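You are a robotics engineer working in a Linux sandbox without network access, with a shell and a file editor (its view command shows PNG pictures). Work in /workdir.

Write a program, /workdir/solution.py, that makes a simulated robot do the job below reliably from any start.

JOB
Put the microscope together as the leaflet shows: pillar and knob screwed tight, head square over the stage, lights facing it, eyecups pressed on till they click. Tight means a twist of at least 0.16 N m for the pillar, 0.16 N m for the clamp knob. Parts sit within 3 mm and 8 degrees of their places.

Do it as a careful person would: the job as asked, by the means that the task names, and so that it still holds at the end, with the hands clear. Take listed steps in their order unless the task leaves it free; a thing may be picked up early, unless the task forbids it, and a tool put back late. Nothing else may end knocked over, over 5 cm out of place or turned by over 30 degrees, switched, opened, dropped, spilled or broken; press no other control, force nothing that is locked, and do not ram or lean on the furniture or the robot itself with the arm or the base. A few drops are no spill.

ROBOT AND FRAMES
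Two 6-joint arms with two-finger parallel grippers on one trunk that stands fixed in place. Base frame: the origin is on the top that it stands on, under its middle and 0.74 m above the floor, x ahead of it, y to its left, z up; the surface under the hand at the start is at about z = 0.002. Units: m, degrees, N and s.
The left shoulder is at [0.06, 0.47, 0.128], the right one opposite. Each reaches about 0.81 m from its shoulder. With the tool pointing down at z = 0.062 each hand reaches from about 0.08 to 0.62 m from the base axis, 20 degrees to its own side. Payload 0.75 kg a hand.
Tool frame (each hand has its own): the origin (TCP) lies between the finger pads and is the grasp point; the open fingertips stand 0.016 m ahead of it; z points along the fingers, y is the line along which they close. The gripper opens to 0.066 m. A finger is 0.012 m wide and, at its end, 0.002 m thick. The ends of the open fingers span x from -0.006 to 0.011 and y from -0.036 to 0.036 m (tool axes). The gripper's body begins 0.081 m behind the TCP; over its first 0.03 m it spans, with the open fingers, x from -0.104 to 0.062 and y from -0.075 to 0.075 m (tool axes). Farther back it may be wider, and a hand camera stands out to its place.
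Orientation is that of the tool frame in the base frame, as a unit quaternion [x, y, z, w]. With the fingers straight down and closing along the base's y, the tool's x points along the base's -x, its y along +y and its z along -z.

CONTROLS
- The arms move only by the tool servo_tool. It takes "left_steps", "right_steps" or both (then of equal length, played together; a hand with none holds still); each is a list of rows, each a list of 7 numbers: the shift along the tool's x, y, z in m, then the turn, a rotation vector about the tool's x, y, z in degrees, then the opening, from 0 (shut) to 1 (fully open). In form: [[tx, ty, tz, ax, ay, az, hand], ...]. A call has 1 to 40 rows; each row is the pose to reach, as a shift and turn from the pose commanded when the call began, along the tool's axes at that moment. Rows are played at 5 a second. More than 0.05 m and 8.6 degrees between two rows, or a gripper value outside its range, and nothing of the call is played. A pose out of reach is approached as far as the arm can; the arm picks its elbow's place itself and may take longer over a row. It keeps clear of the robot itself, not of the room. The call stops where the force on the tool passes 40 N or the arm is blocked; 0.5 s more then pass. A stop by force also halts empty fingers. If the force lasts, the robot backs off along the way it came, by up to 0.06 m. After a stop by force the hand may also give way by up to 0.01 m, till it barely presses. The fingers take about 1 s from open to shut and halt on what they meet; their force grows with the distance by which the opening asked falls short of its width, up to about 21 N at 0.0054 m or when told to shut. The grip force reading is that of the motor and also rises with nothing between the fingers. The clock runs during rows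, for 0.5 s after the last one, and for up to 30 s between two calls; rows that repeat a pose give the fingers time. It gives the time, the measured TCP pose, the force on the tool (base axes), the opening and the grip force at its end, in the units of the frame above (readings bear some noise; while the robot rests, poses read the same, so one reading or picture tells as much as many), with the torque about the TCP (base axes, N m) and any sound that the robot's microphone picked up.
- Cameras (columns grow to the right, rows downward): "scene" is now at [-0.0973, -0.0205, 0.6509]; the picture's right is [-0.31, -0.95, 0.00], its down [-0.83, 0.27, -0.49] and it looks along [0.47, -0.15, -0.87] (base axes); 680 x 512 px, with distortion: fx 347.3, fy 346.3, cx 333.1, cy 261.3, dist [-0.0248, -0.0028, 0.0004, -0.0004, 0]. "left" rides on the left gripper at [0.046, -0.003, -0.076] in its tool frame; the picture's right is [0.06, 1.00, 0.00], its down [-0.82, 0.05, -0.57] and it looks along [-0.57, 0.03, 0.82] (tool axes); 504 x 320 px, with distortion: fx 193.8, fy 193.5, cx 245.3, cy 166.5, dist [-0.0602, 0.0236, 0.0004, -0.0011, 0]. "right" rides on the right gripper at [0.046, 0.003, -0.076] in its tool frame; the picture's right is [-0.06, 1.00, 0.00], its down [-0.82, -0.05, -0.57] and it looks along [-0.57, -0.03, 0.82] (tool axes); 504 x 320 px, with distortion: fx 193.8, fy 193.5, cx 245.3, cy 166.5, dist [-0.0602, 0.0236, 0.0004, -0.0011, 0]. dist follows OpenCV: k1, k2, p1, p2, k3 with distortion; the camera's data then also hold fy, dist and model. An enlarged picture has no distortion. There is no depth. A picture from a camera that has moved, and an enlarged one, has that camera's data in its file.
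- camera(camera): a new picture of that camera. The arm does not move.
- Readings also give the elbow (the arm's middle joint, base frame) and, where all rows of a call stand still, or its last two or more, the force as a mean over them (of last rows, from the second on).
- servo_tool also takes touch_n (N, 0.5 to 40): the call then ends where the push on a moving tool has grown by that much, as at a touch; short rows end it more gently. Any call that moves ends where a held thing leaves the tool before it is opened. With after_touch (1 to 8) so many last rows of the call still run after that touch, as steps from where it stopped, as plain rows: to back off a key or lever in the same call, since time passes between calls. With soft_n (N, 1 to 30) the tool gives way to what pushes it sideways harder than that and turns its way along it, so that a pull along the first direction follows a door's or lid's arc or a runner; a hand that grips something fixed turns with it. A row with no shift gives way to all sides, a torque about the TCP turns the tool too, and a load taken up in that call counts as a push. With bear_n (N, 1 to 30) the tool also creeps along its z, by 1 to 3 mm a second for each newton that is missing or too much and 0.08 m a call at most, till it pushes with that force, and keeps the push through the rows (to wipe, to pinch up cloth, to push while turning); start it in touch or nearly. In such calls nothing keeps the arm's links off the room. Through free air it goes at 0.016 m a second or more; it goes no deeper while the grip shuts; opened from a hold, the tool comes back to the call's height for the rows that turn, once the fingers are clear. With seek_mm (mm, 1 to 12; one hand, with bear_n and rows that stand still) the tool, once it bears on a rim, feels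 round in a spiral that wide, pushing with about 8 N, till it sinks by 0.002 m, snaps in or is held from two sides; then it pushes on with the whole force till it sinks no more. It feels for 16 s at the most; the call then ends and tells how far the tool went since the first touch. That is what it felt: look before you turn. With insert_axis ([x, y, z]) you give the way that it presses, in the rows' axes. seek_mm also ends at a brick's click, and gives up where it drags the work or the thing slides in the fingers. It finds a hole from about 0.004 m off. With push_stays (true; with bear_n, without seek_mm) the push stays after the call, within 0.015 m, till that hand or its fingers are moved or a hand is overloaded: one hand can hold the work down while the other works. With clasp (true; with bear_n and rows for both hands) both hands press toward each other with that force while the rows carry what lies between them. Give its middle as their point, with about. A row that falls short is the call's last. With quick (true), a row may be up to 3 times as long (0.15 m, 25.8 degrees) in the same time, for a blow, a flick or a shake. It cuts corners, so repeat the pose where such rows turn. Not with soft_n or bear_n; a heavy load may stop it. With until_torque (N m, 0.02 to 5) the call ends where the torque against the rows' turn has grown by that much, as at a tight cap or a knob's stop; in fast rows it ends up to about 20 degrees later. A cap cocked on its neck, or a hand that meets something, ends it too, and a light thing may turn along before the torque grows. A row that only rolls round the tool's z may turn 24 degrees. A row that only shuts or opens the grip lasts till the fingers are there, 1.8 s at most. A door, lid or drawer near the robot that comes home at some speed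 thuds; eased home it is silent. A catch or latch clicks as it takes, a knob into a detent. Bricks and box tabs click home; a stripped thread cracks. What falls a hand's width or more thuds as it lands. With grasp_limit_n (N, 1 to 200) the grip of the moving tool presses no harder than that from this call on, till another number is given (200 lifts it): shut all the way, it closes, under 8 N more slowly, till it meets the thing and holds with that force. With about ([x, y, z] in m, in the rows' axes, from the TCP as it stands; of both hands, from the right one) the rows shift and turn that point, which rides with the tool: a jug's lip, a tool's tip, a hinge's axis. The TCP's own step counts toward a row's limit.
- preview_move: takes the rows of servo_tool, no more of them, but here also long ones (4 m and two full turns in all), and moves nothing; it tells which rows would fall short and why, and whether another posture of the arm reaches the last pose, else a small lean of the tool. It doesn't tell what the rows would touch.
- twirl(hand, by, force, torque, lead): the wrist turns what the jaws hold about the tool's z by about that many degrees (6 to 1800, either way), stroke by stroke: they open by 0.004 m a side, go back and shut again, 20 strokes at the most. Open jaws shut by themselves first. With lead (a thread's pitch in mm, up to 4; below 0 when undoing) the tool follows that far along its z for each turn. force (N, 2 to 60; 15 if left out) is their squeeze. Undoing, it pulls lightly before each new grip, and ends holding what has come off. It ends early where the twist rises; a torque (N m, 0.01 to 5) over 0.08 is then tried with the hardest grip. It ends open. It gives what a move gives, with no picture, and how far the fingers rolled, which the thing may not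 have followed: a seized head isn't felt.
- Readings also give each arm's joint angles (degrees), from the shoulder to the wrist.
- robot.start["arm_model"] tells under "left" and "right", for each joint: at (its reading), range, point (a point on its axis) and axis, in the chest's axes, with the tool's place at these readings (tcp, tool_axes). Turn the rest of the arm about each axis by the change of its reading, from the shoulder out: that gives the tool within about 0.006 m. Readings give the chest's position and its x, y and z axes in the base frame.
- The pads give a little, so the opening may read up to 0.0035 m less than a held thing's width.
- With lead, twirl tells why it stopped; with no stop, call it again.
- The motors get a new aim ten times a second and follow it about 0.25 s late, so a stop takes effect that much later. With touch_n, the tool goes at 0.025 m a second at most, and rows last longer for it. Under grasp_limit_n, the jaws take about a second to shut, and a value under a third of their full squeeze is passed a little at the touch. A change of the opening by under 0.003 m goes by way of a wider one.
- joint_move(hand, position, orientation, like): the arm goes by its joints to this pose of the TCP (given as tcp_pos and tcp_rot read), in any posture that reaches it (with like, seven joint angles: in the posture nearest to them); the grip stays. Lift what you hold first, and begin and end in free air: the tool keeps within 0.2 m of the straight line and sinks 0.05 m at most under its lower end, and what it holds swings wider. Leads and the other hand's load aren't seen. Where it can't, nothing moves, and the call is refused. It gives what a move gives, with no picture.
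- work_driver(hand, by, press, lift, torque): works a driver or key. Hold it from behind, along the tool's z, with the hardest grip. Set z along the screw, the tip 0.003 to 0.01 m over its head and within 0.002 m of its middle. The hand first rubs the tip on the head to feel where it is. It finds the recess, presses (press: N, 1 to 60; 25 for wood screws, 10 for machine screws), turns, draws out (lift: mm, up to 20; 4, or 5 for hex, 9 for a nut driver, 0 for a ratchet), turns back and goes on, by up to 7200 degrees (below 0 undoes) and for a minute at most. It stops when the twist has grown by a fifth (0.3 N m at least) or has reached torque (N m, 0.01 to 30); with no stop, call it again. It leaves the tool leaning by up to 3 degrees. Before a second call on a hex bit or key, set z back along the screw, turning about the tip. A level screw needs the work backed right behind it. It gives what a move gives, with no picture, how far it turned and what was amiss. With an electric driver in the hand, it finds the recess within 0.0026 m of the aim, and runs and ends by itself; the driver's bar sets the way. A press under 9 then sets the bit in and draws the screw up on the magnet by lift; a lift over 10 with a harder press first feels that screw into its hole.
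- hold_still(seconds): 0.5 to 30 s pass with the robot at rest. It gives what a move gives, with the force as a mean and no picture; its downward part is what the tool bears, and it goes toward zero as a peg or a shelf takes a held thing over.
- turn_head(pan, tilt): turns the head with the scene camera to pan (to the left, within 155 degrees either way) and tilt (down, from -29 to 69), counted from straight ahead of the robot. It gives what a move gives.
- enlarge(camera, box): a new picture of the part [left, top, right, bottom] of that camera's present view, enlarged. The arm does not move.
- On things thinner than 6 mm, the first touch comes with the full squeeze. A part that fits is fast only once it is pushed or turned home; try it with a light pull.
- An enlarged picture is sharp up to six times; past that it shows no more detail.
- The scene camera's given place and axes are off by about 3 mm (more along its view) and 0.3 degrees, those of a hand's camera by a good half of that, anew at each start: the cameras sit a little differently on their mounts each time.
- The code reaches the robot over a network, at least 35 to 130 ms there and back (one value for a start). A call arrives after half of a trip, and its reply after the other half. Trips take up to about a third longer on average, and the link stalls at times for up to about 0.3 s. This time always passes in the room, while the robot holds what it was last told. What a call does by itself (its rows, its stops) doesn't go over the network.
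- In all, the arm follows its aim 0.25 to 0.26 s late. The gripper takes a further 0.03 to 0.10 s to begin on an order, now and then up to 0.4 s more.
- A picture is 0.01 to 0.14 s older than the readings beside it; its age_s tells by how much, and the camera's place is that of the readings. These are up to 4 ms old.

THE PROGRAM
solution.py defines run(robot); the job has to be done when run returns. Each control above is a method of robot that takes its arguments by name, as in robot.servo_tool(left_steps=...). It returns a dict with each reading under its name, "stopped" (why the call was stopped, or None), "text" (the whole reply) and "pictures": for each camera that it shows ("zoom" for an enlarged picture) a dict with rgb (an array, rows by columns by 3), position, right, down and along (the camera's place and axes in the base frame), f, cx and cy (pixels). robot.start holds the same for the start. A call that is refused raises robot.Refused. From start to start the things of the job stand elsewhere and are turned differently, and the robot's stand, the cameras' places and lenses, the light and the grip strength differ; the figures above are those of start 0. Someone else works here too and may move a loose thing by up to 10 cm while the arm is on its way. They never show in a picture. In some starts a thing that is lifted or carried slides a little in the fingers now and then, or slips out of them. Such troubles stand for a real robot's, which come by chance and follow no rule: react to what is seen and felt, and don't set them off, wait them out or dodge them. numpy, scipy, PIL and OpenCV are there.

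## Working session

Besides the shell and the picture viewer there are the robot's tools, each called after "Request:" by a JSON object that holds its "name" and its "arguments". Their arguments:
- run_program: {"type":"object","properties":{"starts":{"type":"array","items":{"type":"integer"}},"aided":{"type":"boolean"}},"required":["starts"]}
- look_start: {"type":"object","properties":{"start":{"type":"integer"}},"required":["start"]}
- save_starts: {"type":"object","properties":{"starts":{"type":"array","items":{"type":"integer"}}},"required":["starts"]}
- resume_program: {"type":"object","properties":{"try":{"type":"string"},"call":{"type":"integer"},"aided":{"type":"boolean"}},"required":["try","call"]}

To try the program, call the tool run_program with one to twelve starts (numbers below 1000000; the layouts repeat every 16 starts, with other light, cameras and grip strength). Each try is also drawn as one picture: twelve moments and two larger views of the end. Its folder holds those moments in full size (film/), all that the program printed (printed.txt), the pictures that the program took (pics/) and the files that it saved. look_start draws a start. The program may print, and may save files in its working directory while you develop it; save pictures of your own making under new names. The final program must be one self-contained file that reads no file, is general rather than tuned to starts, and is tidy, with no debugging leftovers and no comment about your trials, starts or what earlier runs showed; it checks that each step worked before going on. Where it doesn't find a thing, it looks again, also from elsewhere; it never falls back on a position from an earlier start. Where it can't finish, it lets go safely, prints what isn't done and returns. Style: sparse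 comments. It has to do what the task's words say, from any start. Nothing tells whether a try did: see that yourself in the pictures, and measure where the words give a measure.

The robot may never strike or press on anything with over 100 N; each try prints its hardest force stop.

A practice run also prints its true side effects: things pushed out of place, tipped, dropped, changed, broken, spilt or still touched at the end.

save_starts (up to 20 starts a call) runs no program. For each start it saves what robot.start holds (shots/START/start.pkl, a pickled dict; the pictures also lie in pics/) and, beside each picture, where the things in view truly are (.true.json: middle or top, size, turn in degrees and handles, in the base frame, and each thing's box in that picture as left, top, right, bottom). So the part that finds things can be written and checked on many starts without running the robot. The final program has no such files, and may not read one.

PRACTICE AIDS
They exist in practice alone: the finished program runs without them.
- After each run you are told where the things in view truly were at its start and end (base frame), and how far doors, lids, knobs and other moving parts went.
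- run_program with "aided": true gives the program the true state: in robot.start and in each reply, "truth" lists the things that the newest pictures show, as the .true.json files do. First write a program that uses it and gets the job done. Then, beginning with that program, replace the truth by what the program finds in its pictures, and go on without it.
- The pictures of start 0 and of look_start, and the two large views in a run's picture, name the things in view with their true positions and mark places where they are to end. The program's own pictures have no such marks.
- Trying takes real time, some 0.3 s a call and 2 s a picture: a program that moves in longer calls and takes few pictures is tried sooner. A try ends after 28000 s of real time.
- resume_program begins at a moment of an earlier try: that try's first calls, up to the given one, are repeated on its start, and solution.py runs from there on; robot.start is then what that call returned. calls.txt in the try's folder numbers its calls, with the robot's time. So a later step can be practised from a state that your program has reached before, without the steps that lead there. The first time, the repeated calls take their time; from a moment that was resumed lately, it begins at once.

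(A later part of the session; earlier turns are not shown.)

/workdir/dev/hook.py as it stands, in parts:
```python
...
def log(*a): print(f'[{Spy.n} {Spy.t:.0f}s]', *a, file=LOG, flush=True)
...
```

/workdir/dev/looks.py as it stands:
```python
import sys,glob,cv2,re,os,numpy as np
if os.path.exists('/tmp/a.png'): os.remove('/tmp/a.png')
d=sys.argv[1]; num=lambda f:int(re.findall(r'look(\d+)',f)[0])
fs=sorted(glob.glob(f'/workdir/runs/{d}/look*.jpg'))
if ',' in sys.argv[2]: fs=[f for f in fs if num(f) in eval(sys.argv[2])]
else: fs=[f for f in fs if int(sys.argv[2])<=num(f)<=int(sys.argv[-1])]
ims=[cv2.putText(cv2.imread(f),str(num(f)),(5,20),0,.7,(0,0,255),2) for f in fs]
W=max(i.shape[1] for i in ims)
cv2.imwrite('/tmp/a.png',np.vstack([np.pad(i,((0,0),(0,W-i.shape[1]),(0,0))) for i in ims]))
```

```bash
cd /workdir; grep -h viewgap runs/025_start2/log.txt | cut -c1-120 | sed -n 1,60p; grep -h -A3 "\['" runs/025_start2/log.txt | head -30 | cut -c1-900
```

```text
[17 46s]       viewgap [ 0.2 -0.7 -0. ] tool [ 0.4 -0.5  0. ] [-0.  0.  0.]
[23 52s]       viewgap [ 0.3 -0.  -0.1] tool [-0.2  0.2  0.1] [-0.  0.  0.]
[26 55s]       viewgap [-0.6  0.1 -0.3] tool [ 0.5 -0.4  0.4] [-0.1  0.   0.1]
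[36 68s]       viewgap [ 0.2  0.1 -0. ] tool [0.  0.3 0. ] [-0.1  0.   0.1]
[40 70s]       viewgap [ 0.4  0.2 -0.4] tool [0.1 0.4 0.4] [-0.1  0.1 -0. ]
[54 83s]       viewgap [ 0.1 -0.  -0.2] tool [-0.1  0.1  0.2] [-0.   0.1  0. ]
[61 90s]       viewgap [ 0.3 -1.   0.1] tool [ 0.7 -0.8 -0.1] [ 0.1 -0.   0. ]
[66 117s]       viewgap [-0.8 -0.   0. ] tool [ 0.4 -0.7 -0. ] [-0.  0.  0.]
[71 121s]       viewgap [-1.2  1.  -0.2] tool [-0.  -1.6  0.2] [0.  0.1 0.1]
[74 124s]       viewgap [-1.3  1.1 -0.2] tool [-0.1 -1.7  0.2] [-0.   0.1  0.1]
[85 137s]       viewgap [-0.3  1.9 -0.5] tool [-1.3 -1.5  0. ] [ 0.1  0.1 -0. ]
[89 139s]       viewgap [-0.1  1.8 -0.1] tool [-0.9 -1.5 -0.2] [0.  0.1 0.1]
[99 148s]       viewgap [ 0.1  1.9 -0.1] tool [-0.9 -1.7 -0.1] [ 0.1  0.1 -0. ]
[109 165s]       viewgap [ 0.4 -0.3 -0.1] tool [ 0.5  0.1 -0.2] [0.1 0.1 0. ]
[112 167s]       viewgap [ 0.1 -0.6 -0.6] tool [0.7 0.4 0.3] [ 0.   0.1 -0. ]
[121 180s]       viewgap [ 0.2 -1.4  0.1] tool [ 1.2 -0.2  0.8] [0.  0.1 0.1]
[125 182s]       viewgap [ 0.5 -1.2  0.4] tool [ 1.2 -0.5  0.4] [ 0.1  0.1 -0. ]
[137 195s]       viewgap [ 0.2 -1.3  0.4] tool [ 1.3 -0.1  0.5] [-0.   0.1  0. ]
[143 200s]       viewgap [-0.1 -0.7  0.7] tool [ 0.6 -0.3 -0.7] [ 0.2 -0.1 -0.1]
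[152 221s]       viewgap [-1.2  0.4  0.2] tool [ 0.3 -1.2 -0.3] [0.  0.1 0. ]
[156 225s]       viewgap [-1.4  0.8 -0. ] tool [ 0.7 -1.4 -0.1] [-0.1  0.2 -0.1]
[167 239s]       viewgap [-0.3  1.8 -0.4] tool [-0.5 -1.7  0.5] [0.1 0.2 0.1]
[177 248s]       viewgap [-0.3  2.3  0.2] tool [-0.7 -2.2 -0.1] [0.1 0.1 0. ]
[188 270s]       viewgap [-0.6  0.1  0.3] tool [0.6 0.  0.1] [-0. -0. -0.]
[191 272s]       viewgap [-0.2 -0.   0.1] tool [ 0.2 -0.   0. ] [-0. -0.  0.]
[203 291s]       viewgap [ 0.2 -0.7 -0.7] tool [0.7 0.7 0.2] [-0.   0.3  0.1]
[207 294s]       viewgap [ 0.4 -0.8 -0.3] tool [ 0.5  0.8 -0.1] [ 0.   0.1 -0. ]
[219 306s]       viewgap [ 0.7 -0.6  0. ] tool [ 0.4  0.6 -0.5] [-0.   0.1 -0. ]
[229 326s]       viewgap [-1.2  0.6  0.2] tool [ 0.4 -1.2 -0.2] [-0.1  0.1  0.1]
[232 330s]       viewgap [-1.3  0.5 -0.3] tool [ 0.5 -1.3  0.2] [ 0.   0.1 -0. ]
[244 342s]       viewgap [-1.3  1.2  0.2] tool [ 0.3 -1.7 -0.3] [-0.   0.1 -0. ]
[255 355s]       viewgap [-1.4  1.1  0.2] tool [ 0.3 -1.7 -0.1] [-0.   0.2  0.1]
[263 367s]       viewgap [-0.  -0.4 -0.1] tool [ 0.4 -0.1  0.1] [ 0.1 -0.  -0. ]
[268 373s]       viewgap [ 0.1 -0.6  0.1] tool [ 0.4 -0.5 -0.1] [ 0.  -0.1 -0. ]
[279 389s]       viewgap [ 0.7 -0.6 -0.1] tool [0.5 0.8 0.1] [-0.   0.1 -0.1]
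[283 393s]       viewgap [ 1.1 -0.4 -0.1] tool [0.9 0.7 0.1] [-0.   0.1  0.1]
[334 468s]       viewgap [ 0.8 -0.6 -0. ] tool [0.8 0.6 0. ] [ 0.1  0.2 -0. ]
[342 476s]       viewgap [ 0.8 -0.6  0.1] tool [0.9 0.4 0.1] [0.  0.2 0. ]
[345 479s]       viewgap [ 0.5 -0.8 -0.3] tool [0.6 0.6 0.4] [-0.   0.2  0. ]
[356 496s]       viewgap [-0.4 -0.6 -0. ] tool [ 0.4 -0.6  0.1] [-0.   0.   0.1]
[360 499s]       viewgap [-0.3 -0.9 -0.4] tool [ 0.2 -0.9  0.5] [-0.1  0.1 -0. ]
[375 517s]       viewgap [-0.6 -0.6 -0. ] tool [ 0.6 -0.6  0.1] [-0.1  0.1  0. ]
[383 525s]       viewgap [ 0.3 -1.2 -0. ] tool [ 1.2 -0.4  0. ] [ 0.1  0.  -0. ]
[386 528s]       viewgap [ 0.1 -1.2 -0.3] tool [ 1.2 -0.   0.3] [-0.   0.   0.1]
[397 543s]       viewgap [ 1.2 -0.5  0.1] tool [ 1.   0.9 -0.1] [-0.   0.1  0.1]
[401 546s]       viewgap [ 1.2 -0.4 -0.2] tool [0.9 0.8 0.2] [0.1 0.1 0. ]
[465 656s]       viewgap [ 0.9 -0.7 -0.1] tool [0.7 0.9 0.1] [-0.1  0.1 -0. ]
[473 666s]       viewgap [-0.2 -1.  -0.6] tool [ 0.5 -0.8  0.6] [ 0.  -0.1  0. ]
[476 669s]       viewgap [ 0.  -0.6 -0.2] tool [ 0.2 -0.5  0.2] [-0.1 -0.1  0.1]
[483 680s]       viewgap [-0.  -1.5 -0.3] tool [1.5 0.1 0.3] [-0.   0.1  0. ]
[487 683s]       viewgap [ 0.3 -1.4 -0.4] tool [ 1.5 -0.2  0.4] [-0.  0.  0.]
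[501 699s]       viewgap [ 0.2 -1.2 -0.2] tool [ 1.2 -0.1  0.2] [ 0.1  0.  -0. ]
[508 705s]       viewgap [ 0.4 -1.1 -0. ] tool [ 1.1 -0.3 -0. ] [-0.   0.1  0. ]
[514 712s]       viewgap [ 0.5 -1.2  0.3] tool [ 1.2 -0.5 -0.3] [0.1 0.1 0.1]
[523 724s]       viewgap [-0.1 -0.7 -0.4] tool [ 0.4 -0.6  0.4] [-0.1 -0.   0.1]
[526 726s]       viewgap [-0.  -0.7 -0.2] tool [ 0.3 -0.6  0.1] [-0.1 -0.1  0.1]
[536 742s]       viewgap [ 0.5 -0.9 -0.2] tool [0.5 0.9 0.1] [-0.   0.1  0.1]
[540 746s]       viewgap [ 0.8 -0.7 -0.4] tool [0.8 0.7 0.3] [-0.   0.1  0. ]
[562 770s]       viewgap [-0.2 -0.3 -0.4] tool [ 0.1 -0.3  0.3] [-0.1  0.   0.2]
[573 781s]       viewgap [ 0.3 -0.2 -0.1] tool [-0.3 -0.2  0.1] [-0.1  0.   0. ]
[33 64s] ['stopped', 'text', 'time_s', 'left_tcp_pos', 'left_tcp_rot', 'left_force', 'left_torque', 'left_grip_width', 'left_finger_force', 'left_joint angles', 'left_elbow', 'right_tcp_pos', 'right_tcp_rot', 'right_force', 'right_torque', 'right_grip_width', 'right_finger_force', 'right_joint angles', 'right_elbow', "right joints allow a turn about the tool's z of", 'chest position', 'chest axes', 'head pan, tilt', 'truth', 'pictures'] time_s: 63.8
left_tcp_pos: [0.2652, 0.4494, 0.3006]
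left_tcp_rot: [0.048, 0.999, 0.0, 0.001]
left_force: [0.4, 0.6, 0.2]
```

```bash
cd /workdir; for s in 2 3 6 9; do echo == $s; grep -h "tighten\|twist" runs/025_start$s/log.txt | sed 's/\[[0-9]* [0-9]*s\] twist //; s/ q5 .* -> /:/' | tr '\n' ' ' | sed 's/\[\([0-9]*\) \([0-9]*\)s\] tighten/\n&/g'; echo; done
```

```text
== 2

[312 449s] tighten from 1043.8142100315306 {'base': -88.0, 'bracket': 73.0, 'pillar': -128.0, 'knob': 140.0} 4:0.01  4:-0.01  4:0.07  4:0.09  1.5:0.11  1.5:0.17  1.5:0.16  1.5:0.18  1.5:0.18  1.5:0.17  1.5:0.19  1.5:0.24  1.5:0.25  1.5:0.26  1.5:0.29  1.5:0.28  
[329 462s] tighten (True, np.float64(1043.8142100315306), [0.14, 0.1, 0.08, 0.06], {'base': -88.0, 'bracket': 73.0, 'pillar': -160.0, 'knob': 140.0})  
[451 645s] tighten from 2124.2877981330457 {'base': -88.0, 'bracket': -87.0, 'pillar': -160.0, 'knob': -69.0} 4:0.12  1.5:0.12  1.5:0.16  1.5:0.20  1.5:0.15  1.5:0.21  1.5:0.23  1.5:0.26  
[460 651s] tighten (True, np.float64(2124.2877981330457), [0.14, 0.1, 0.08, 0.06, 0.1, 0.1, 0.12, 0.09, 0.09, 0.07, 0.18], {'base': -88.0, 'bracket': -88.0, 'pillar': -160.0, 'knob': -83.0})  
== 3

[446 635s] tighten from 1044.2798051175762 {'base': -93.0, 'bracket': -22.0, 'pillar': 116.0, 'knob': 179.0} 4:0.05  4:0.03  4:0.03  4:0.07  4:0.11  1.5:0.13  1.5:0.13  1.5:0.16  1.5:0.13  1.5:0.17  1.5:0.22  1.5:0.20  1.5:0.23  1.5:0.25  1.5:0.28  1.5:0.25  1.5:0.25  
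[464 649s] tighten (True, np.float64(1044.2798051175762), [0.1, 0.08, 0.0, 0.02], {'base': -93.0, 'bracket': -22.0, 'pillar': 80.0, 'knob': 179.0})  
[615 861s] tighten from 2123.1790917703247 {'base': -94.0, 'bracket': -94.0, 'pillar': 80.0, 'knob': 104.0} 4:0.05  4:0.02  4:0.00  4:0.00  4:0.02  4:0.29  1.5:0.30  1.5:0.31  
[624 868s] tighten (True, np.float64(2123.1790917703247), [0.1, 0.08, 0.0, 0.02, 0.06, 0.09, 0.07, 0.07, 0.08, 0.05, 0.09], {'base': -94.0, 'bracket': -98.0, 'pillar': 76.0, 'knob': 78.0})  
== 6

[314 444s] tighten from 1044.4977636587291 {'base': -101.0, 'bracket': -109.0, 'pillar': -153.0, 'knob': -51.0} 4:0.03  4:0.03  4:0.07  1.5:0.16  1.5:0.14  1.5:0.19  1.5:0.19  1.5:0.21  1.5:0.18  1.5:0.23  1.5:0.27  1.5:0.27  1.5:0.25  1.5:0.23  1.5:0.30  
[330 456s] tighten (True, np.float64(1044.4977636587291), [0.04, 0.06, 0.08, 0.14], {'base': -101.0, 'bracket': -109.0, 'pillar': 179.0, 'knob': -51.0})  
[508 711s] tighten from 2123.3820534763645 {'base': -101.0, 'bracket': -101.0, 'pillar': 178.0, 'knob': 128.0} 4:0.01  4:0.04  4:0.14  1.5:0.17  1.5:0.17  1.5:0.20  1.5:0.21  1.5:0.23  1.5:0.26  
[518 718s] tighten (True, np.float64(2123.3820534763645), [0.04, 0.06, 0.08, 0.14, 0.02, 0.06, 0.08, 0.06, 0.09, 0.07, 0.03, 0.11], {'base': -101.0, 'bracket': -102.0, 'pillar': 178.0, 'knob': 108.0})  
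== 9

[319 438s] tighten from 1043.8481863795096 {'base': -102.0, 'bracket': 75.0, 'pillar': -148.0, 'knob': 161.0} 4:0.05  4:0.03  4:0.04  4:0.02  4:0.06  4:0.13  1.5:0.12  1.5:0.10  1.5:0.15  1.5:0.14  1.5:0.21  1.5:0.23  1.5:0.20  1.5:0.27  1.5:0.27  1.5:0.30  
[336 450s] tighten (True, np.float64(1043.8481863795096), [0.09, 0.08, 0.03, 0.08], {'base': -102.0, 'bracket': 75.0, 'pillar': 175.0, 'knob': 161.0})  
```

```bash
cd /workdir; cat > dev/lg.sh <<'EOF'
#!/bin/sh
# lg.sh RUN lo hi [extra grep -v pattern]
awk -F'[][ ]' -v lo=$2 -v hi=$3 '/^\[[0-9]+ [0-9]+s\]/{on=($2>=lo && $2<=hi)} on' /workdir/runs/$1/log.txt | grep -v "${4:-glide\|viewgap\|truth base\|twist\|roll\|until_torque\|hold_still}" | grep -v "^  File\|^    [a-z^~]\|^ *$" | cut -c1-${W:-240}
EOF
chmod +x dev/lg.sh; dev/lg.sh 025_start2 465 900
```

```text
[467 656s]   look r hand [ 1.2 -0.6 -0.3] [-0.   0.1 -0. ] | knob q=0.79 [0.1 0.1 0.4] [-0.1  0.2  0. ] | base q=0.85 [ 1.  -1.2  0. ] [ 0.   0.  -0.5]
[468 656s]       truth knob est-true [ 2.3  0.6 -1.8] true [0.315, -0.19, 0.176] yaw -83.0 (est -88.5) tilt 0 (est 0.4) [0.165, 0.188]
[468 656s] fasten ('knob', array([0.1, 0.1, 0.4]), array([0.2, 0. ]), [('bracket', array([ 1.2,  0.1, -0.1]), 0.6)]) 
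[468 656s] ==== STEP head
[468 656s] plan head at [ 332.8 -359.5   52.7] cost 0.57 direct True right lean 0.0 depth 6.5 open 66 q [ 20.6  -4.1 124.8   2.6  60.9   3.6] -> [ 58.8  -7.3 106.4   1.9  82.1 -29.5] end [ 220.2 -192.8  108.3] 
[474 666s]   look r hand [-2.  -0.1 -0.2] [ 0.1 -0.3  0.1] | head q=0.95 [-0.3 -0.3 -0.2] [-0.1  0.1 -0.1]
[477 669s]   look r hand [ 0.1 -1.1 -0.4] [-0.  -0.2  0.1] | head q=0.93 [ 0.1 -0.1 -0.1] [-0.1  0.   0.1]
[480 674s] pick head width 54.4 of 55.0 
[485 680s]   look r hand [ 0.2 -2.1  0.5] [ 0.1  0.1 -0.2] | head q=0.81 [-0.3 -0.4 -0.2] [0.  0.1 0.2] | bracket q=0.63 [-0.6 -0.2  0.5] [-0.2 -0.1 -0.4] | base q=0.71 [ 0.2 -0.2  0. ] [-0.  -0.   0.1]
[489 683s]   look r hand [ 0.1 -1.5 -0.3] [0.  0.1 0. ] | head q=0.82 [-0.1 -0.  -0. ] [ 0.  -0.   0.1] | bracket q=0.69 [ 0.2 -0.   0.1] [-0.1 -0.1  0.1] | base q=0.70 [-0.1  0.   0. ] [-0. -0. -0.]
[489 683s]   before lower: in hand [-0.8 -0.4 75.1] [-0.1  0.1]
[490 683s]       truth head est-true [ 3.2 -0.   0.6] true [0.218, -0.194, 0.206] yaw 92.0 (est 91.6) tilt 0 (est 0.3) [0.154, 0.258]
[495 692s]     > servo_tool {'bear_n': 5} F [0.35, 1.52, -2.22] Tq [-0.05, 0.07, -0.06] w 0.0544 | 
[496 693s]     > servo_tool {'bear_n': 5} F [0.15, 1.41, -2.48] Tq [-0.04, 0.04, -0.01] w 0.0544 | 
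[497 695s]     > servo_tool {'bear_n': 5} F [-0.46, 0.56, -2.1] Tq [0.0, 0.04, -0.07] w 0.0544 | 
[498 696s]     > servo_tool {'bear_n': 5} F [-1.4, 0.41, 1.34] Tq [-0.34, -0.23, -0.15] w 0.0544 | 
[499 698s]     > servo_tool {'bear_n': 5} F [-1.16, 0.93, 2.73] Tq [0.04, -0.13, -0.04] w 0.0544 | 
[499 698s] lower 1.3 
[503 699s]   look r hand [ 0.1 -1.5 -0.2] [ 0.1 -0.   0. ] | head q=0.76 [ 0.7 -0.2  0.1] [0.2 0.6 0. ] | bracket q=0.68 [2.  0.3 0. ] [-0.1 -0.   1.2] | base q=0.64 [-0.  0.  0.] [-0.   0.   0.1]
[510 705s]   look r hand [ 0.6 -1.2 -0.1] [-0.   0.1  0. ] | head q=0.76 [-0.  -0.1  0. ] [ 0.  0. -0.] | bracket q=0.68 [-1.6  0.1 -0.1] [-0.  -0.1 -1. ] | base q=0.64 [0.1 0.  0. ] [-0.  0. -0.]
[510 705s] square (array([0.6, 0.7, 1.9]), 0.12859474528755754) cpu 4
[516 712s]   look r hand [ 0.4 -1.1  0. ] [0.1 0.1 0. ] | head q=0.88 [ 0.6  0.6 -0.2] [ 0.2 -0.1  0.4] | bracket q=0.86 [-0.4 -0.2 -0.6] [ 0.3  0.1 -0.4] | base q=0.67 [-0.2  0.   0. ] [ 0.  0. -0.]
[517 712s]       truth head est-true [2.3 0.5 0.1] true [0.218, -0.193, 0.159] yaw 92.0 (est 91.7) tilt 1 (est 1.0) [0.107, 0.211]
[517 712s] fasten ('head', array([-0. ,  1. ,  1.3]), array([ 0.6, -0. ]), [('bracket', array([ 0.7,  0.1, -0.2]), 0.1), ('head', array([0.7, 1.2, 1.1]), 0.1)]) cpu 8
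[517 712s] ==== STEP eyepiece
[517 712s] plan eyepiece at [417.8 -29.7  20.6] cost 1.26 direct True right lean -7.5 depth 6.0 open 45 q [50.9 45.1 56.4 -0.9 75.  34.6] -> [  51.8   -9.6  100.2    7.2   95.5 -126.2] end [ 220.7 -223.5  193.8] 
[524 724s]   look r hand [-1.5 -0.2 -2.6] [-0.3 -0.   0.1] | eyepiece q=0.88 [ 0.2  0.1 -0.1] [ 0.5 -1.4  1.5]
[527 726s]   look r hand [ 0.  -0.6 -0.1] [-0.1 -0.2  0.1] | eyepiece q=0.87 [ 0.1  0.  -0. ] [ 0.1 -0.3  7.6]
[532 733s] pick eyepiece width 28.2 of 29.4 
[538 742s]   look r hand [ 1.4 -0.9  1.3] [-0.1  0.1  0.1] | eyepiece q=0.97 [ 0.1 -0.1 -0.4] [-0.4  1.1  0.2] | head q=0.92 [-0.1  0.1  0. ] [-0.1 -0.2 -0.1] | bracket q=0.56 [ 0.1 -0.2  0.2] [-0.   0.2  0. ] | base q=0.48 [-0.1  0.   0. ]
[542 746s]   look r hand [ 1.1 -0.8 -0.3] [-0.   0.2  0.1] | eyepiece q=0.98 [ 0.  0. -0.] [-0.1  0.   0. ] | head q=0.87 [-0.   0.1 -0.1] [-0.1 -0.   0. ] | bracket q=0.48 [ 0.1 -0.1 -0.1] [0.1 0.  0.1] | base q=0.48 [0.  0.1 0. ] [-0. -0.
[542 746s] RECOVER Trouble('the eyepiece sits badly in the fingers') 
[558 763s] review missing [] 
[558 763s] aside eyepiece at [ 270.5 -561.1  290.3] right lean -7.5 depth 6.0 open 45  -> [ -1.4 -12.4 145.   -1.   41.7  19.4] end [ 300. -480.    2.] 
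[564 770s]   look r hand [-1.3  0.5 -2. ] [-0.2  0.1  0.2] | eyepiece q=0.78 [-0.5 -0.1  0.6] [ 0.1 -0.7 -0. ]
[564 770s]   before lower: in hand [-0.1 -0.2 31.7] [-7.4 -0.4]
[565 770s]       truth eyepiece est-true [ 2.  -0.5 -1.7] true [0.297, -0.479, 0.045] yaw 17.0 (est -14.4) tilt 1 (est 1.3) [0.025, 0.065]
[568 776s]     > servo_tool {'bear_n': 2} F [-0.67, -0.05, 4.89] Tq [-0.03, 0.13, 0.02] w 0.0282 | 
[569 777s]     > servo_tool {'bear_n': 2} F [0.68, -0.32, 3.45] Tq [0.01, 0.08, 0.03] w 0.0282 | 
[569 777s] lower -1.5 
[575 781s]   look r hand [-0.1  0.1 -0. ] [-0.2 -0.1  0.1] | eyepiece q=0.90 [-0.2  0.5 -0.1] [-0.5 -0.7 -0.1]
[576 781s]       truth eyepiece est-true [ 1.4  0.3 -2. ] true [0.299, -0.48, 0.022] yaw 17.0 (est -15.1) tilt 0 (est 0.6) [0.002, 0.042]
[576 781s] set_down None 
[576 781s] ==== STEP eyepiece
[576 781s] plan eyepiece at [ 300.4 -479.7   20. ] cost 0.66 direct True right lean 7.5 depth 6.0 open 45 q [ -5.   -3.1 133.2   4.2  58.8  12.6] -> [52.3 -8.9 99.3  6.3 96.7 39.3] end [ 220.7 -223.4  193.8] 
[581 785s]   look r hand [-0.3 -0.1  2.1] [ 0.1 -0.   0.1] | eyepiece q=0.94 [ 0.1 -0.1 -0.1] [-0.4 -0.1 -0.5]
[584 787s]   look r hand [-0.3  0.1 -0.1] [-0.2 -0.   0. ] | eyepiece q=0.95 [0.1 0.  0. ] [ 0.1 -0.1 -0.4]
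[587 791s] pick eyepiece width 28.3 of 29.4 
[593 798s]   look r hand [ 0.7 -1.1 -0.4] [ 0.3 -0.2  0.1] | eyepiece q=0.95 [ 1.2 -0.2 -1.6] [-0.   0.6  0. ] | head q=0.92 [-0.  -0.1  0. ] [0.1 0.1 0.1] | bracket q=0.57 [-0.   0.3  0. ] [ 0.  -0.1  0.1] | base q=0.58 [ 0.2 -0.1  0. ] [ 
[598 802s]   look r hand [-0.6 -0.2  0.1] [-0.  -0.2  0. ] | eyepiece q=0.97 [ 0.  -0.   0.1] [0.  0.1 0. ] | head q=0.89 [-0.  -0.1 -0.1] [ 0.  0. -0.] | bracket q=0.61 [0.1 0.1 0. ] [-0. -0.  0.] | base q=0.55 [-0.2  0.   0. ] [ 0.   0.  
[598 802s]   before lower: in hand [-2.  -0.3 35.5] [6.6 0. ]
[599 802s]       truth eyepiece est-true [ 3.4  0.2 -0.1] true [0.217, -0.224, 0.238] yaw 50.0 (est 16.7) tilt 1 (est 1.2) [0.217, 0.258]
[602 809s]     > servo_tool {'bear_n': 5} F [0.15, 0.89, 1.99] Tq [-0.03, 0.03, -0.01] w 0.0283 | 
[603 811s]     > servo_tool {'bear_n': 5} F [0.01, 0.98, 6.69] Tq [-0.17, 0.01, -0.05] w 0.0283 | 
[604 813s]     > servo_tool {'bear_n': 5} F [-0.12, 0.06, 6.95] Tq [-0.04, -0.04, -0.03] w 0.0283 | 
[604 813s] lower -0.5 
[610 816s]   look r hand [-0.3 -1.4  0. ] [-0.  -0.   0.1] | eyepiece q=0.97 [-0.6  0.3  0.1] [ 0.7  0.5 -0.5] | head q=0.83 [ 0.2 -0.2 -0.1] [ 0.   0.1 -0.4] | bracket q=0.81 [ 0.5 -0.  -0.2] [0.1 0.  0.3] | base q=0.67 [0.  0.1 0. ] [ 0. 
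[611 816s]       truth eyepiece est-true [ 3.1  0.3 -0.3] true [0.217, -0.225, 0.211] yaw 50.0 (est 16.7) tilt 1 (est 0.6) [0.191, 0.231]
[611 816s] fasten ('eyepiece', array([-0.6,  0.2, -0.4]), array([0.7, 0. ]), [('bracket', array([ 1.4,  0.2, -0.3]), 0.6), ('head', array([1.4, 1.2, 0.8]), 0.2)]) 
[611 816s] ==== STEP eyepiece
[611 816s] plan eyepiece at [ 228.6 -361.3   20.6] cost 0.72 direct True right lean 7.5 depth 6.0 open 45 q [ 28.6  -9.8 140.9   4.9  58.8  13.1] -> [57.9 -0.4 90.1  7.8 95.7 60. ] end [ 218.6 -162.2  193.6] 
[617 824s]   look r hand [-0.6 -0.5  0.3] [-0.  -0.1 -0.1] | eyepiece q=0.95 [ 0.4 -0.4 -0.3] [-0.7 -1.   0.6]
[620 827s]   look r hand [-0.5 -0.8 -0.5] [-0.1 -0.   0. ] | eyepiece q=0.96 [ 0.2 -0.1 -0.1] [-0.1 -0.3  1.7]
[625 833s] pick eyepiece width 28.4 of 29.4 
[631 840s]   look r hand [-0.1 -0.1 -1.1] [-0.1 -0.1  0. ] | eyepiece q=0.94 [ 1.4 -0.2 -1.6] [-0.2  0.5 -0. ] | head q=0.95 [ 0.2  0.  -0. ] [ 0.  -0.1  0.1] | bracket q=0.56 [-0.  0.  0.] [-0. -0. -0.] | base q=0.54 [0.1 0.  0. ] [0. 0. 0
[635 845s]   look r hand [-0.1 -0.4 -0.5] [-0.  0.  0.] | eyepiece q=0.95 [ 0.1  0.  -0.1] [-0.1  0.1  0. ] | head q=0.95 [0.1 0.1 0. ] [-0.  -0.   0.2] | bracket q=0.50 [-0.2 -0.  -0.1] [ 0.   0.1 -0.1] | base q=0.55 [-0.   0.1  0. ] [ 0. 
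[635 845s]   before lower: in hand [-1.4 -0.2 34.1] [ 7.1 -0.3]
[636 845s]       truth eyepiece est-true [ 3.7  0.2 -0.3] true [0.214, -0.163, 0.239] yaw 107.0 (est 1.8) tilt 1 (est 1.3) [0.219, 0.259]
[639 853s]     > servo_tool {'bear_n': 5} F [0.46, 0.95, 1.93] Tq [0.1, -0.04, -0.08] w 0.0284 | 
[640 855s]     > servo_tool {'bear_n': 5} F [0.16, 0.66, 6.64] Tq [-0.08, -0.01, -0.02] w 0.0284 | 
[641 856s]     > servo_tool {'bear_n': 5} F [0.54, 1.05, 6.89] Tq [0.05, -0.08, -0.04] w 0.0284 | 
[641 856s] lower 1.1 
[647 861s]   look r hand [-0.  -0.9 -0.1] [-0.1  0.1 -0. ] | eyepiece q=0.97 [-0.9 -0.1 -1.4] [0.6 0.3 0.1] | head q=0.92 [ 0.  -0.1 -0. ] [ 0.1 -0.1  0.4] | bracket q=0.82 [ 0.3  0.1 -0.3] [0.  0.  0.2] | base q=0.65 [ 0.1 -0.2 -0. ] [0.  
[648 861s]       truth eyepiece est-true [ 2.8  0.3 -0.5] true [0.215, -0.163, 0.211] yaw 107.0 (est 2.5) tilt 1 (est 0.8) [0.191, 0.231]
[648 861s] fasten ('eyepiece', array([-0.1,  0.1, -0.3]), array([0.6, 0. ]), [('bracket', array([ 1.5,  0.3, -0.6]), 0.7), ('head', array([1.8, 1.2, 0.5]), 1.0)]) cpu 4
[648 861s] ==== STEP eyecup
[648 861s] plan eyecup at [  79.8 -163.5   10.3] cost 0.72 direct True right lean -7.5 depth 8.0 open 54 q [ 86.    0.4 132.9  -0.5  41.2  19.5] -> [ 52.2 -16.6 103.7   6.7  89.  -36.6] end [ 220.3 -225.   225.6] 
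[654 872s]   look r hand [-0.   0.3  0.6] [ 0.3  0.1 -0. ] | eyecup q=0.95 [-0.2  0.1 -0.2] [ 0.1  0.6 -6.1]
[657 874s]   look r hand [-0.1 -0.8 -0.1] [ 0.1 -0.1  0.1] | eyecup q=0.89 [ 0.   0.1 -0. ] [ 0.2 -0.2  9.2]
[661 881s] pick eyecup width 35.1 of 38.0 
[667 887s]   look r hand [ 0.7 -1.7 -0. ] [0.1 0.3 0. ] | eyecup q=0.63 [-0.8 -0.4 -0.6] [ 0.2  0.3 -0.1] | eyepiece q=0.96 [0.1 0.  0. ] [-0.1 -0.2  0.4] | head q=0.65 [-0.1 -0.1  0.1] [ 0.1 -0.1 -0.3] | bracket q=0.83 [ 0.1 -0.   0.4] [-0
[671 892s]   look r hand [ 0.2 -1.  -0.3] [0. 0. 0.] | eyecup q=0.66 [ 0. -0. -0.] [ 0.1  0.  -0. ] | eyepiece q=0.86 [ 0.1  0.  -0.1] [-0.1 -0.1  0.2] | head q=0.65 [-0.1  0.1  0. ] [-0.1 -0.   0.2] | bracket q=0.80 [-0.1 -0.  -0.1] [ 0.1 
[671 892s]   before lower: in hand [ 1.9 -0.4 22.1] [-8.3  0.3]
[672 892s]       truth eyecup est-true [3.3 0.2 0.1] true [0.216, -0.225, 0.251] yaw 37.0 (est 92.4) tilt 1 (est 1.0) [0.241, 0.261]
[676 902s]     > servo_tool {'bear_n': 5} F [0.25, 0.89, 7.11] Tq [0.05, -0.07, -0.07] w 0.0351 | heard: snap
[677 904s]     > servo_tool {'bear_n': 5} F [0.14, 0.6, 7.21] Tq [0.01, -0.02, -0.05] w 0.0351 | 
[677 904s] lower 0.5 
[677 904s] click True 
[677 904s] click True 
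[683 908s]   look r hand [ 0.4 -1.3 -0.4] [ 0.  -0.1  0.1] | eyecup q=0.82 [0.  0.  0.1] [-0.  -0.1 -0. ] | eyepiece q=0.46 [-0.1 -0.   0.4] [-0.1 -0.  -1.3] | head q=0.65 [ 0.  -0.1 -0.1] [-0.1  0.  -0.2] | bracket q=0.84 [ 0.1  0.  -0.1] 
[684 908s]       truth eyecup est-true [ 2.6  0.7 -0.5] true [0.217, -0.226, 0.234] yaw 38.0 (est 16.8) tilt 1 (est 1.0) [0.224, 0.244]
[684 908s] fasten ('eyecup', array([0. , 0. , 0.1]), array([0.1, 0. ]), [('bracket', array([ 1.6,  0.2, -0.4]), 1.0), ('head', array([1.7, 1. , 0.6]), 1.0)]) 
[684 908s] ==== STEP eyecup
[684 908s] plan eyecup at [359.7 -73.8  10.4] cost 0.60 direct True right lean -15.0 depth 8.0 open 54 q [  45.6   36.3   76.8   18.4   71.5 -100.7] -> [ 56.8 -11.6 100.   10.3  80.9 -33. ] end [ 217.1 -163.1  225.9] 
[691 917s]   look r hand [ 0.4 -0.6 -1.3] [-0.1  0.2  0.2] | eyecup q=0.89 [-0.3 -0.3 -0.2] [-0.3  0.2 -6.8]
[694 919s]   look r hand [ 0.4 -0.9 -0.4] [ 0.1  0.2 -0. ] | eyecup q=0.88 [ 0.1 -0.   0. ] [ 0.  -0.1 -6.6]
[699 926s] pick eyecup width 34.1 of 38.0 
[705 932s]   look r hand [ 0.1 -1.4  0.8] [ 0.1 -0.1 -0.2] | eyecup q=0.78 [-1.1 -0.4 -0.1] [ 0.2  0.2 -0.1] | eyepiece q=0.96 [0.1 0.2 0.3] [-0.1  0.1  0.8] | head q=0.87 [ 0.1 -0.   0.1] [-0.1  0.  -0.1] | bracket q=0.65 [ 0.4 -0.3  0.2] 
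[709 936s]   look r hand [ 0.  -0.9 -0.1] [ 0.2 -0.  -0. ] | eyecup q=0.73 [ 0.  -0.  -0.1] [ 0. -0.  0.] | eyepiece q=0.90 [ 0.2  0.  -0.1] [-0.  -0.1  0.1] | head q=0.83 [-0.1 -0.  -0.1] [-0.1  0.1  0.3] | bracket q=0.68 [-0.2 -0.  -0. ] 
[709 936s]   before lower: in hand [ 4.1 -0.4 21.8] [-15.3   0.2]
[710 936s]       truth eyecup est-true [2.7 0.4 0.3] true [0.215, -0.163, 0.25] yaw -121.0 (est 92.9) tilt 1 (est 1.1) [0.24, 0.26]
[713 941s]     > servo_tool {} F [1.0, 2.0, 5.9] Tq [0.03, -0.12, 0.05] w 0.0336 | heard: snap
[714 943s]     > servo_tool {'bear_n': 5} F [1.67, 1.41, 7.61] Tq [-0.03, -0.09, 0.04] w 0.0336 | 
[714 943s] lower 0.7 
[714 943s] click True 
[714 943s] click True 
[720 947s]   look r hand [ 0.3 -1.4  0.1] [ 0.1  0.1 -0. ] | eyecup q=0.91 [ 0.1 -0.1  0. ] [-0.1 -0.  -0. ] | eyepiece q=0.40 [-0.1  0.   0.3] [-0.1 -0.1 -0.8] | head q=0.74 [-0.1 -0.1  0. ] [ 0.1 -0.   0.1] | bracket q=0.75 [0.5 0.  0. ] 
[721 947s]       truth eyecup est-true [2.4 0.6 0.1] true [0.214, -0.164, 0.234] yaw -121.0 (est 3.0) tilt 1 (est 0.8) [0.224, 0.244]
[721 947s] fasten ('eyecup', array([ 0.1, -0.1,  0. ]), array([0.1, 0. ]), [('bracket', array([ 2.2, -0. , -0.2]), 1.3), ('head', array([2.3, 0.7, 0.9]), 1.5)]) cpu 3
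[721 947s] ==== REFASTEN head
[727 959s]   look r hand [ 1.   1.  -0.4] [-0.4  0.2 -0. ] | head q=0.71 [ 0.3 -0.1 -0.1] [-0.   0.1  0.1] | bracket q=0.84 [-0.4  0.  -0.1] [ 0.  -0.1 -0.3] | base q=0.51 [ 0.2 -0.2  0. ] [0.  0.  0.2]
[730 963s] RECOVER Lost('the head is not where it was') 
[746 975s] review missing [] 
[746 975s] ==== REFASTEN head
[752 983s]   look r hand [-0.2 -1.8 -0.1] [ 0.5  0.  -0. ] | head q=0.63 [-0.2  0.   0.2] [ 0.  -0.2 -0.3] | bracket q=0.84 [ 0.3  0.1 -0.3] [0.1 0.1 0.2] | base q=0.49 [ 0. -0.  0.] [-0.  0.  0.]
[755 987s] RECOVER Lost('the base is not where it was') 
[771 1001s] review missing [] 
[771 1001s] ==== REFASTEN head
[777 1010s]   look r hand [ 0.9  0.7 -0.5] [-0.6  0.2  0.1] | head q=0.68 [ 0.3 -0.  -0. ] [-0.1  0.   0.2] | bracket q=0.85 [-0.2 -0.  -0.1] [ 0.   0.  -0.1] | base q=0.50 [ 0. -0. -0.] [ 0.  0. -0.]
[780 1014s] RECOVER Lost('the head is not where it was') 
[796 1027s] review missing [] 
[806 1027s] review missing [] 
[806 1027s] END
```

```bash
cd /workdir; dev/lg.sh 025_start9 340 3000 | grep "STEP\|plan\|aside\|RECOVER\|review\|pick" | head -40
```

```text
[344 456s] ==== STEP bracket
[344 456s] plan bracket at [ 385.6 -439.    23.3] cost 0.23 direct True right lean -7.5 depth 10.0 open 48 q [ 11.6  -4.3 136.   -5.7  41.1  32.3] -> [  41.6   11.6   89.6    6.1   82.7 -126. ] end [ 278.8 -179.3  119.8] 
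[359 476s] pick bracket width 31.7 of 31.6 
[404 525s] RECOVER Lost('the bracket is not where it was') 
[421 541s] review missing [] 
[421 541s] ==== STEP knob
[421 541s] plan knob at [343.1  41.   12.6] cost inf direct True none 
[421 541s] aside knob at [343.1  41.   12.6] right lean -7.5 depth 10.0 open 49 q [ 59.4  53.3  44.3   7.6  79.1 -66.1] -> [ -1.   10.7 118.7  -0.1  42.5   0.5] end [ 440. -480.    2.] 
[441 568s] pick knob width 32.0 of 33.2 
[464 587s] ==== STEP knob
[464 587s] plan knob at [ 440.2 -480.6   11.6] cost inf direct True none 
[464 587s] aside eyecup at [ 341.4 -310.6   10.4] right lean 15.0 depth 8.0 open 54 q [ 24.6  13.5 116.3  10.8  60.9  38.4] -> [ 75.8  51.   49.4  14.8  75.  104. ] end [160. 100.   2.] cpu 3
[478 604s] pick eyecup width 32.6 of 38.0 
[505 629s] ==== STEP knob
[505 629s] plan knob at [ 440.2 -480.6   11.6] cost inf direct True none 
[505 629s] aside knob at [ 440.2 -480.6   11.6] right lean 0.0 depth 10.0 open 49 q [ -1.6  15.8 110.9   0.2  54.    1.9] -> [  6.2   2.9 129.4  -0.4  47.1  -6.5] end [ 360. -440.    2.] 
[520 648s] pick knob width 32.5 of 33.2 
[539 662s] ==== STEP knob
[539 662s] plan knob at [ 360.1 -439.4   11.6] cost inf direct True none 
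[539 662s] aside eyepiece at [ 279.2 -343.5   20.6] right lean 15.0 depth 6.0 open 45 q [ 29.5   3.9 126.9   2.4  64.1   8.1] -> [ 77.3  13.3 112.8  12.2  63.6  42.3] end [ 100. -140.    2.] 
[551 675s] pick eyepiece width 28.5 of 29.4 
[573 693s] ==== STEP knob
[573 693s] plan knob at [ 360.1 -439.4   11.6] cost inf direct True none 
[573 693s] aside knob at [ 360.1 -439.4   11.6] right lean 0.0 depth 10.0 open 49 q [  6.5   3.5 129.2   0.3  47.2  -5.9] -> [ -0.7  14.7 112.2  -0.5  52.3   1. ] end [ 440. -480.    2.] 
[585 708s] pick knob width 32.0 of 33.2 
[605 722s] ==== STEP knob
[605 722s] plan knob at [ 439.3 -478.9   12.2] cost inf direct True none 
[605 722s] aside knob at [ 439.3 -478.9   12.2] right lean 0 depth 10.0 open 49 q [ -0.9  15.4 111.3   0.1  53.5   2.2] -> [ -1.1   2.5 129.8  -0.5  47.    0.4] end [ 360. -480.    2.] 
[616 733s] pick knob width 32.4 of 33.2 
[633 745s] ==== STEP knob
[633 745s] plan knob at [ 360.  -478.3   12.7] cost inf direct True none 
[633 745s] aside knob at [ 360.  -478.3   12.7] right lean 0 depth 10.0 open 49 q [ -1.1   3.2 129.2   0.2  47.5  -3.9] -> [ -0.8  14.9 111.9  -0.5  52.4   0.8] end [ 440. -480.    2.] 
[646 756s] pick knob width 32.2 of 33.2 
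[664 769s] ==== STEP knob
[664 769s] plan knob at [ 439.5 -478.7   12.5] cost inf direct True none 
[664 769s] aside knob at [ 439.5 -478.7   12.5] right lean 0 depth 10.0 open 49 q [ -1.1  15.4 111.4   0.3  53.3  -3.8] -> [ -1.3   2.7 129.7  -0.2  46.9  -0.1] end [ 360. -480.    2.] 
[677 780s] pick knob width 32.5 of 33.2 
[695 792s] ==== STEP knob
[695 792s] plan knob at [ 359.4 -478.7   12.8] cost inf direct True none 
[695 792s] aside knob at [ 359.4 -478.7   12.8] right lean 0 depth 10.0 open 49 q [ -1.5   3.2 129.3   0.7  47.5   3.6] -> [ -0.9  15.  111.8  -0.3  52.4   0.3] end [ 440. -480.    2.] 
```

```bash
cd /workdir; W=330 dev/lg.sh 025_start9 360 422; python dev/looks.py 025_start9 365 410; cp /tmp/a.png /tmp/b.png; python dev/looks.py 025_start2 727 780
```

```text
[365 487s]   look r hand [1.1 0.5 0.9] [ 0.  -0.4 -0.1] | bracket q=0.87 [ 0.1  0.3 -0.5] [ 0.  -0.  -0.2] | base q=0.80 [ 0.2 -0.   0. ] [ 0. -0. -0.]
[369 490s]   look r hand [-0.9  1.  -0.9] [ 0.1 -0.1  0. ] | bracket q=0.88 [-0. -0. -0.] [-0. -0. -0.] | base q=0.78 [ 0. -0.  0.] [ 0. -0.  0.]
[369 490s]   before lower: in hand [-70.3   0.3  43.1] [-7.  0.]
[370 490s]       truth bracket est-true [ 3.6 -2.5  2.1] true [0.317, -0.184, 0.198] yaw -102.0 (est -102.0) tilt 1 (est 0.4) [0.175, 0.221]
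[375 499s]     > servo_tool {'bear_n': 5} F [1.29, 1.32, 2.37] Tq [-0.33, -0.04, -0.15] w 0.0317 | 
[376 500s]     > servo_tool {'bear_n': 5} F [0.98, -0.23, 4.95] Tq [-0.22, 0.0, -0.1] w 0.0317 | 
[376 500s] lower 42.3 
[382 504s]   look r hand [-1.3  1.2 -0. ] [-0.  -0.1 -0. ] | bracket q=0.85 [ 0.6 -0.4  1.3] [-0.1  1.1  0.3] | base q=0.79 [-0.   0.1  0. ] [ 0.   0.  -0.1]
[386 507s]   look r hand [-1.4  1.  -1. ] [-0.  -0.  -0.1] | bracket q=0.85 [0.1 0.  0.1] [-0.1  0.1  0. ] | base q=0.77 [ 0.  -0.1  0. ] [0. 0. 0.]
[390 510s]   look r hand [-1.   1.1 -0.2] [ 0.1 -0.2 -0. ] | bracket q=0.85 [-0. -0. -0.] [-0. -0.  0.] | base q=0.77 [-0.1  0.   0. ] [-0. -0.  0.]
[390 510s]   before lower: in hand [-69.7  -0.1  44.5] [-8.2 -0.2]
[391 510s]       truth bracket est-true [ 3.5 -2.   0.9] true [0.316, -0.185, 0.199] yaw -102.0 (est -101.6) tilt 0 (est 0.1) [0.176, 0.222]
[395 517s]     > servo_tool {'bear_n': 5} F [5.1, 3.76, -0.21] Tq [-0.04, -0.06, -0.08] w 0.0317 | 
[396 518s]     > servo_tool {'bear_n': 5} F [4.33, 2.2, -0.39] Tq [-0.05, -0.09, -0.08] w 0.0317 | 
[397 520s]     > servo_tool {'bear_n': 5} F [3.22, 1.35, 1.18] Tq [-0.19, -0.02, -0.11] w 0.0317 | 
[398 522s]     > servo_tool {'bear_n': 5} F [2.55, 0.85, 4.91] Tq [-0.3, -0.04, -0.04] w 0.0316 | 
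[398 522s] lower 16.9 
[404 525s] RECOVER Lost('the bracket is not where it was') 
[421 541s] review missing [] 
[421 541s] ==== STEP knob
[421 541s] plan knob at [343.1  41.   12.6] cost inf direct True none 
[421 541s] aside knob at [343.1  41.   12.6] right lean -7.5 depth 10.0 open 49 q [ 59.4  53.3  44.3   7.6  79.1 -66.1] -> [ -1.   10.7 118.7  -0.1  42.5   0.5] end [ 440. -480.    2.] 
```

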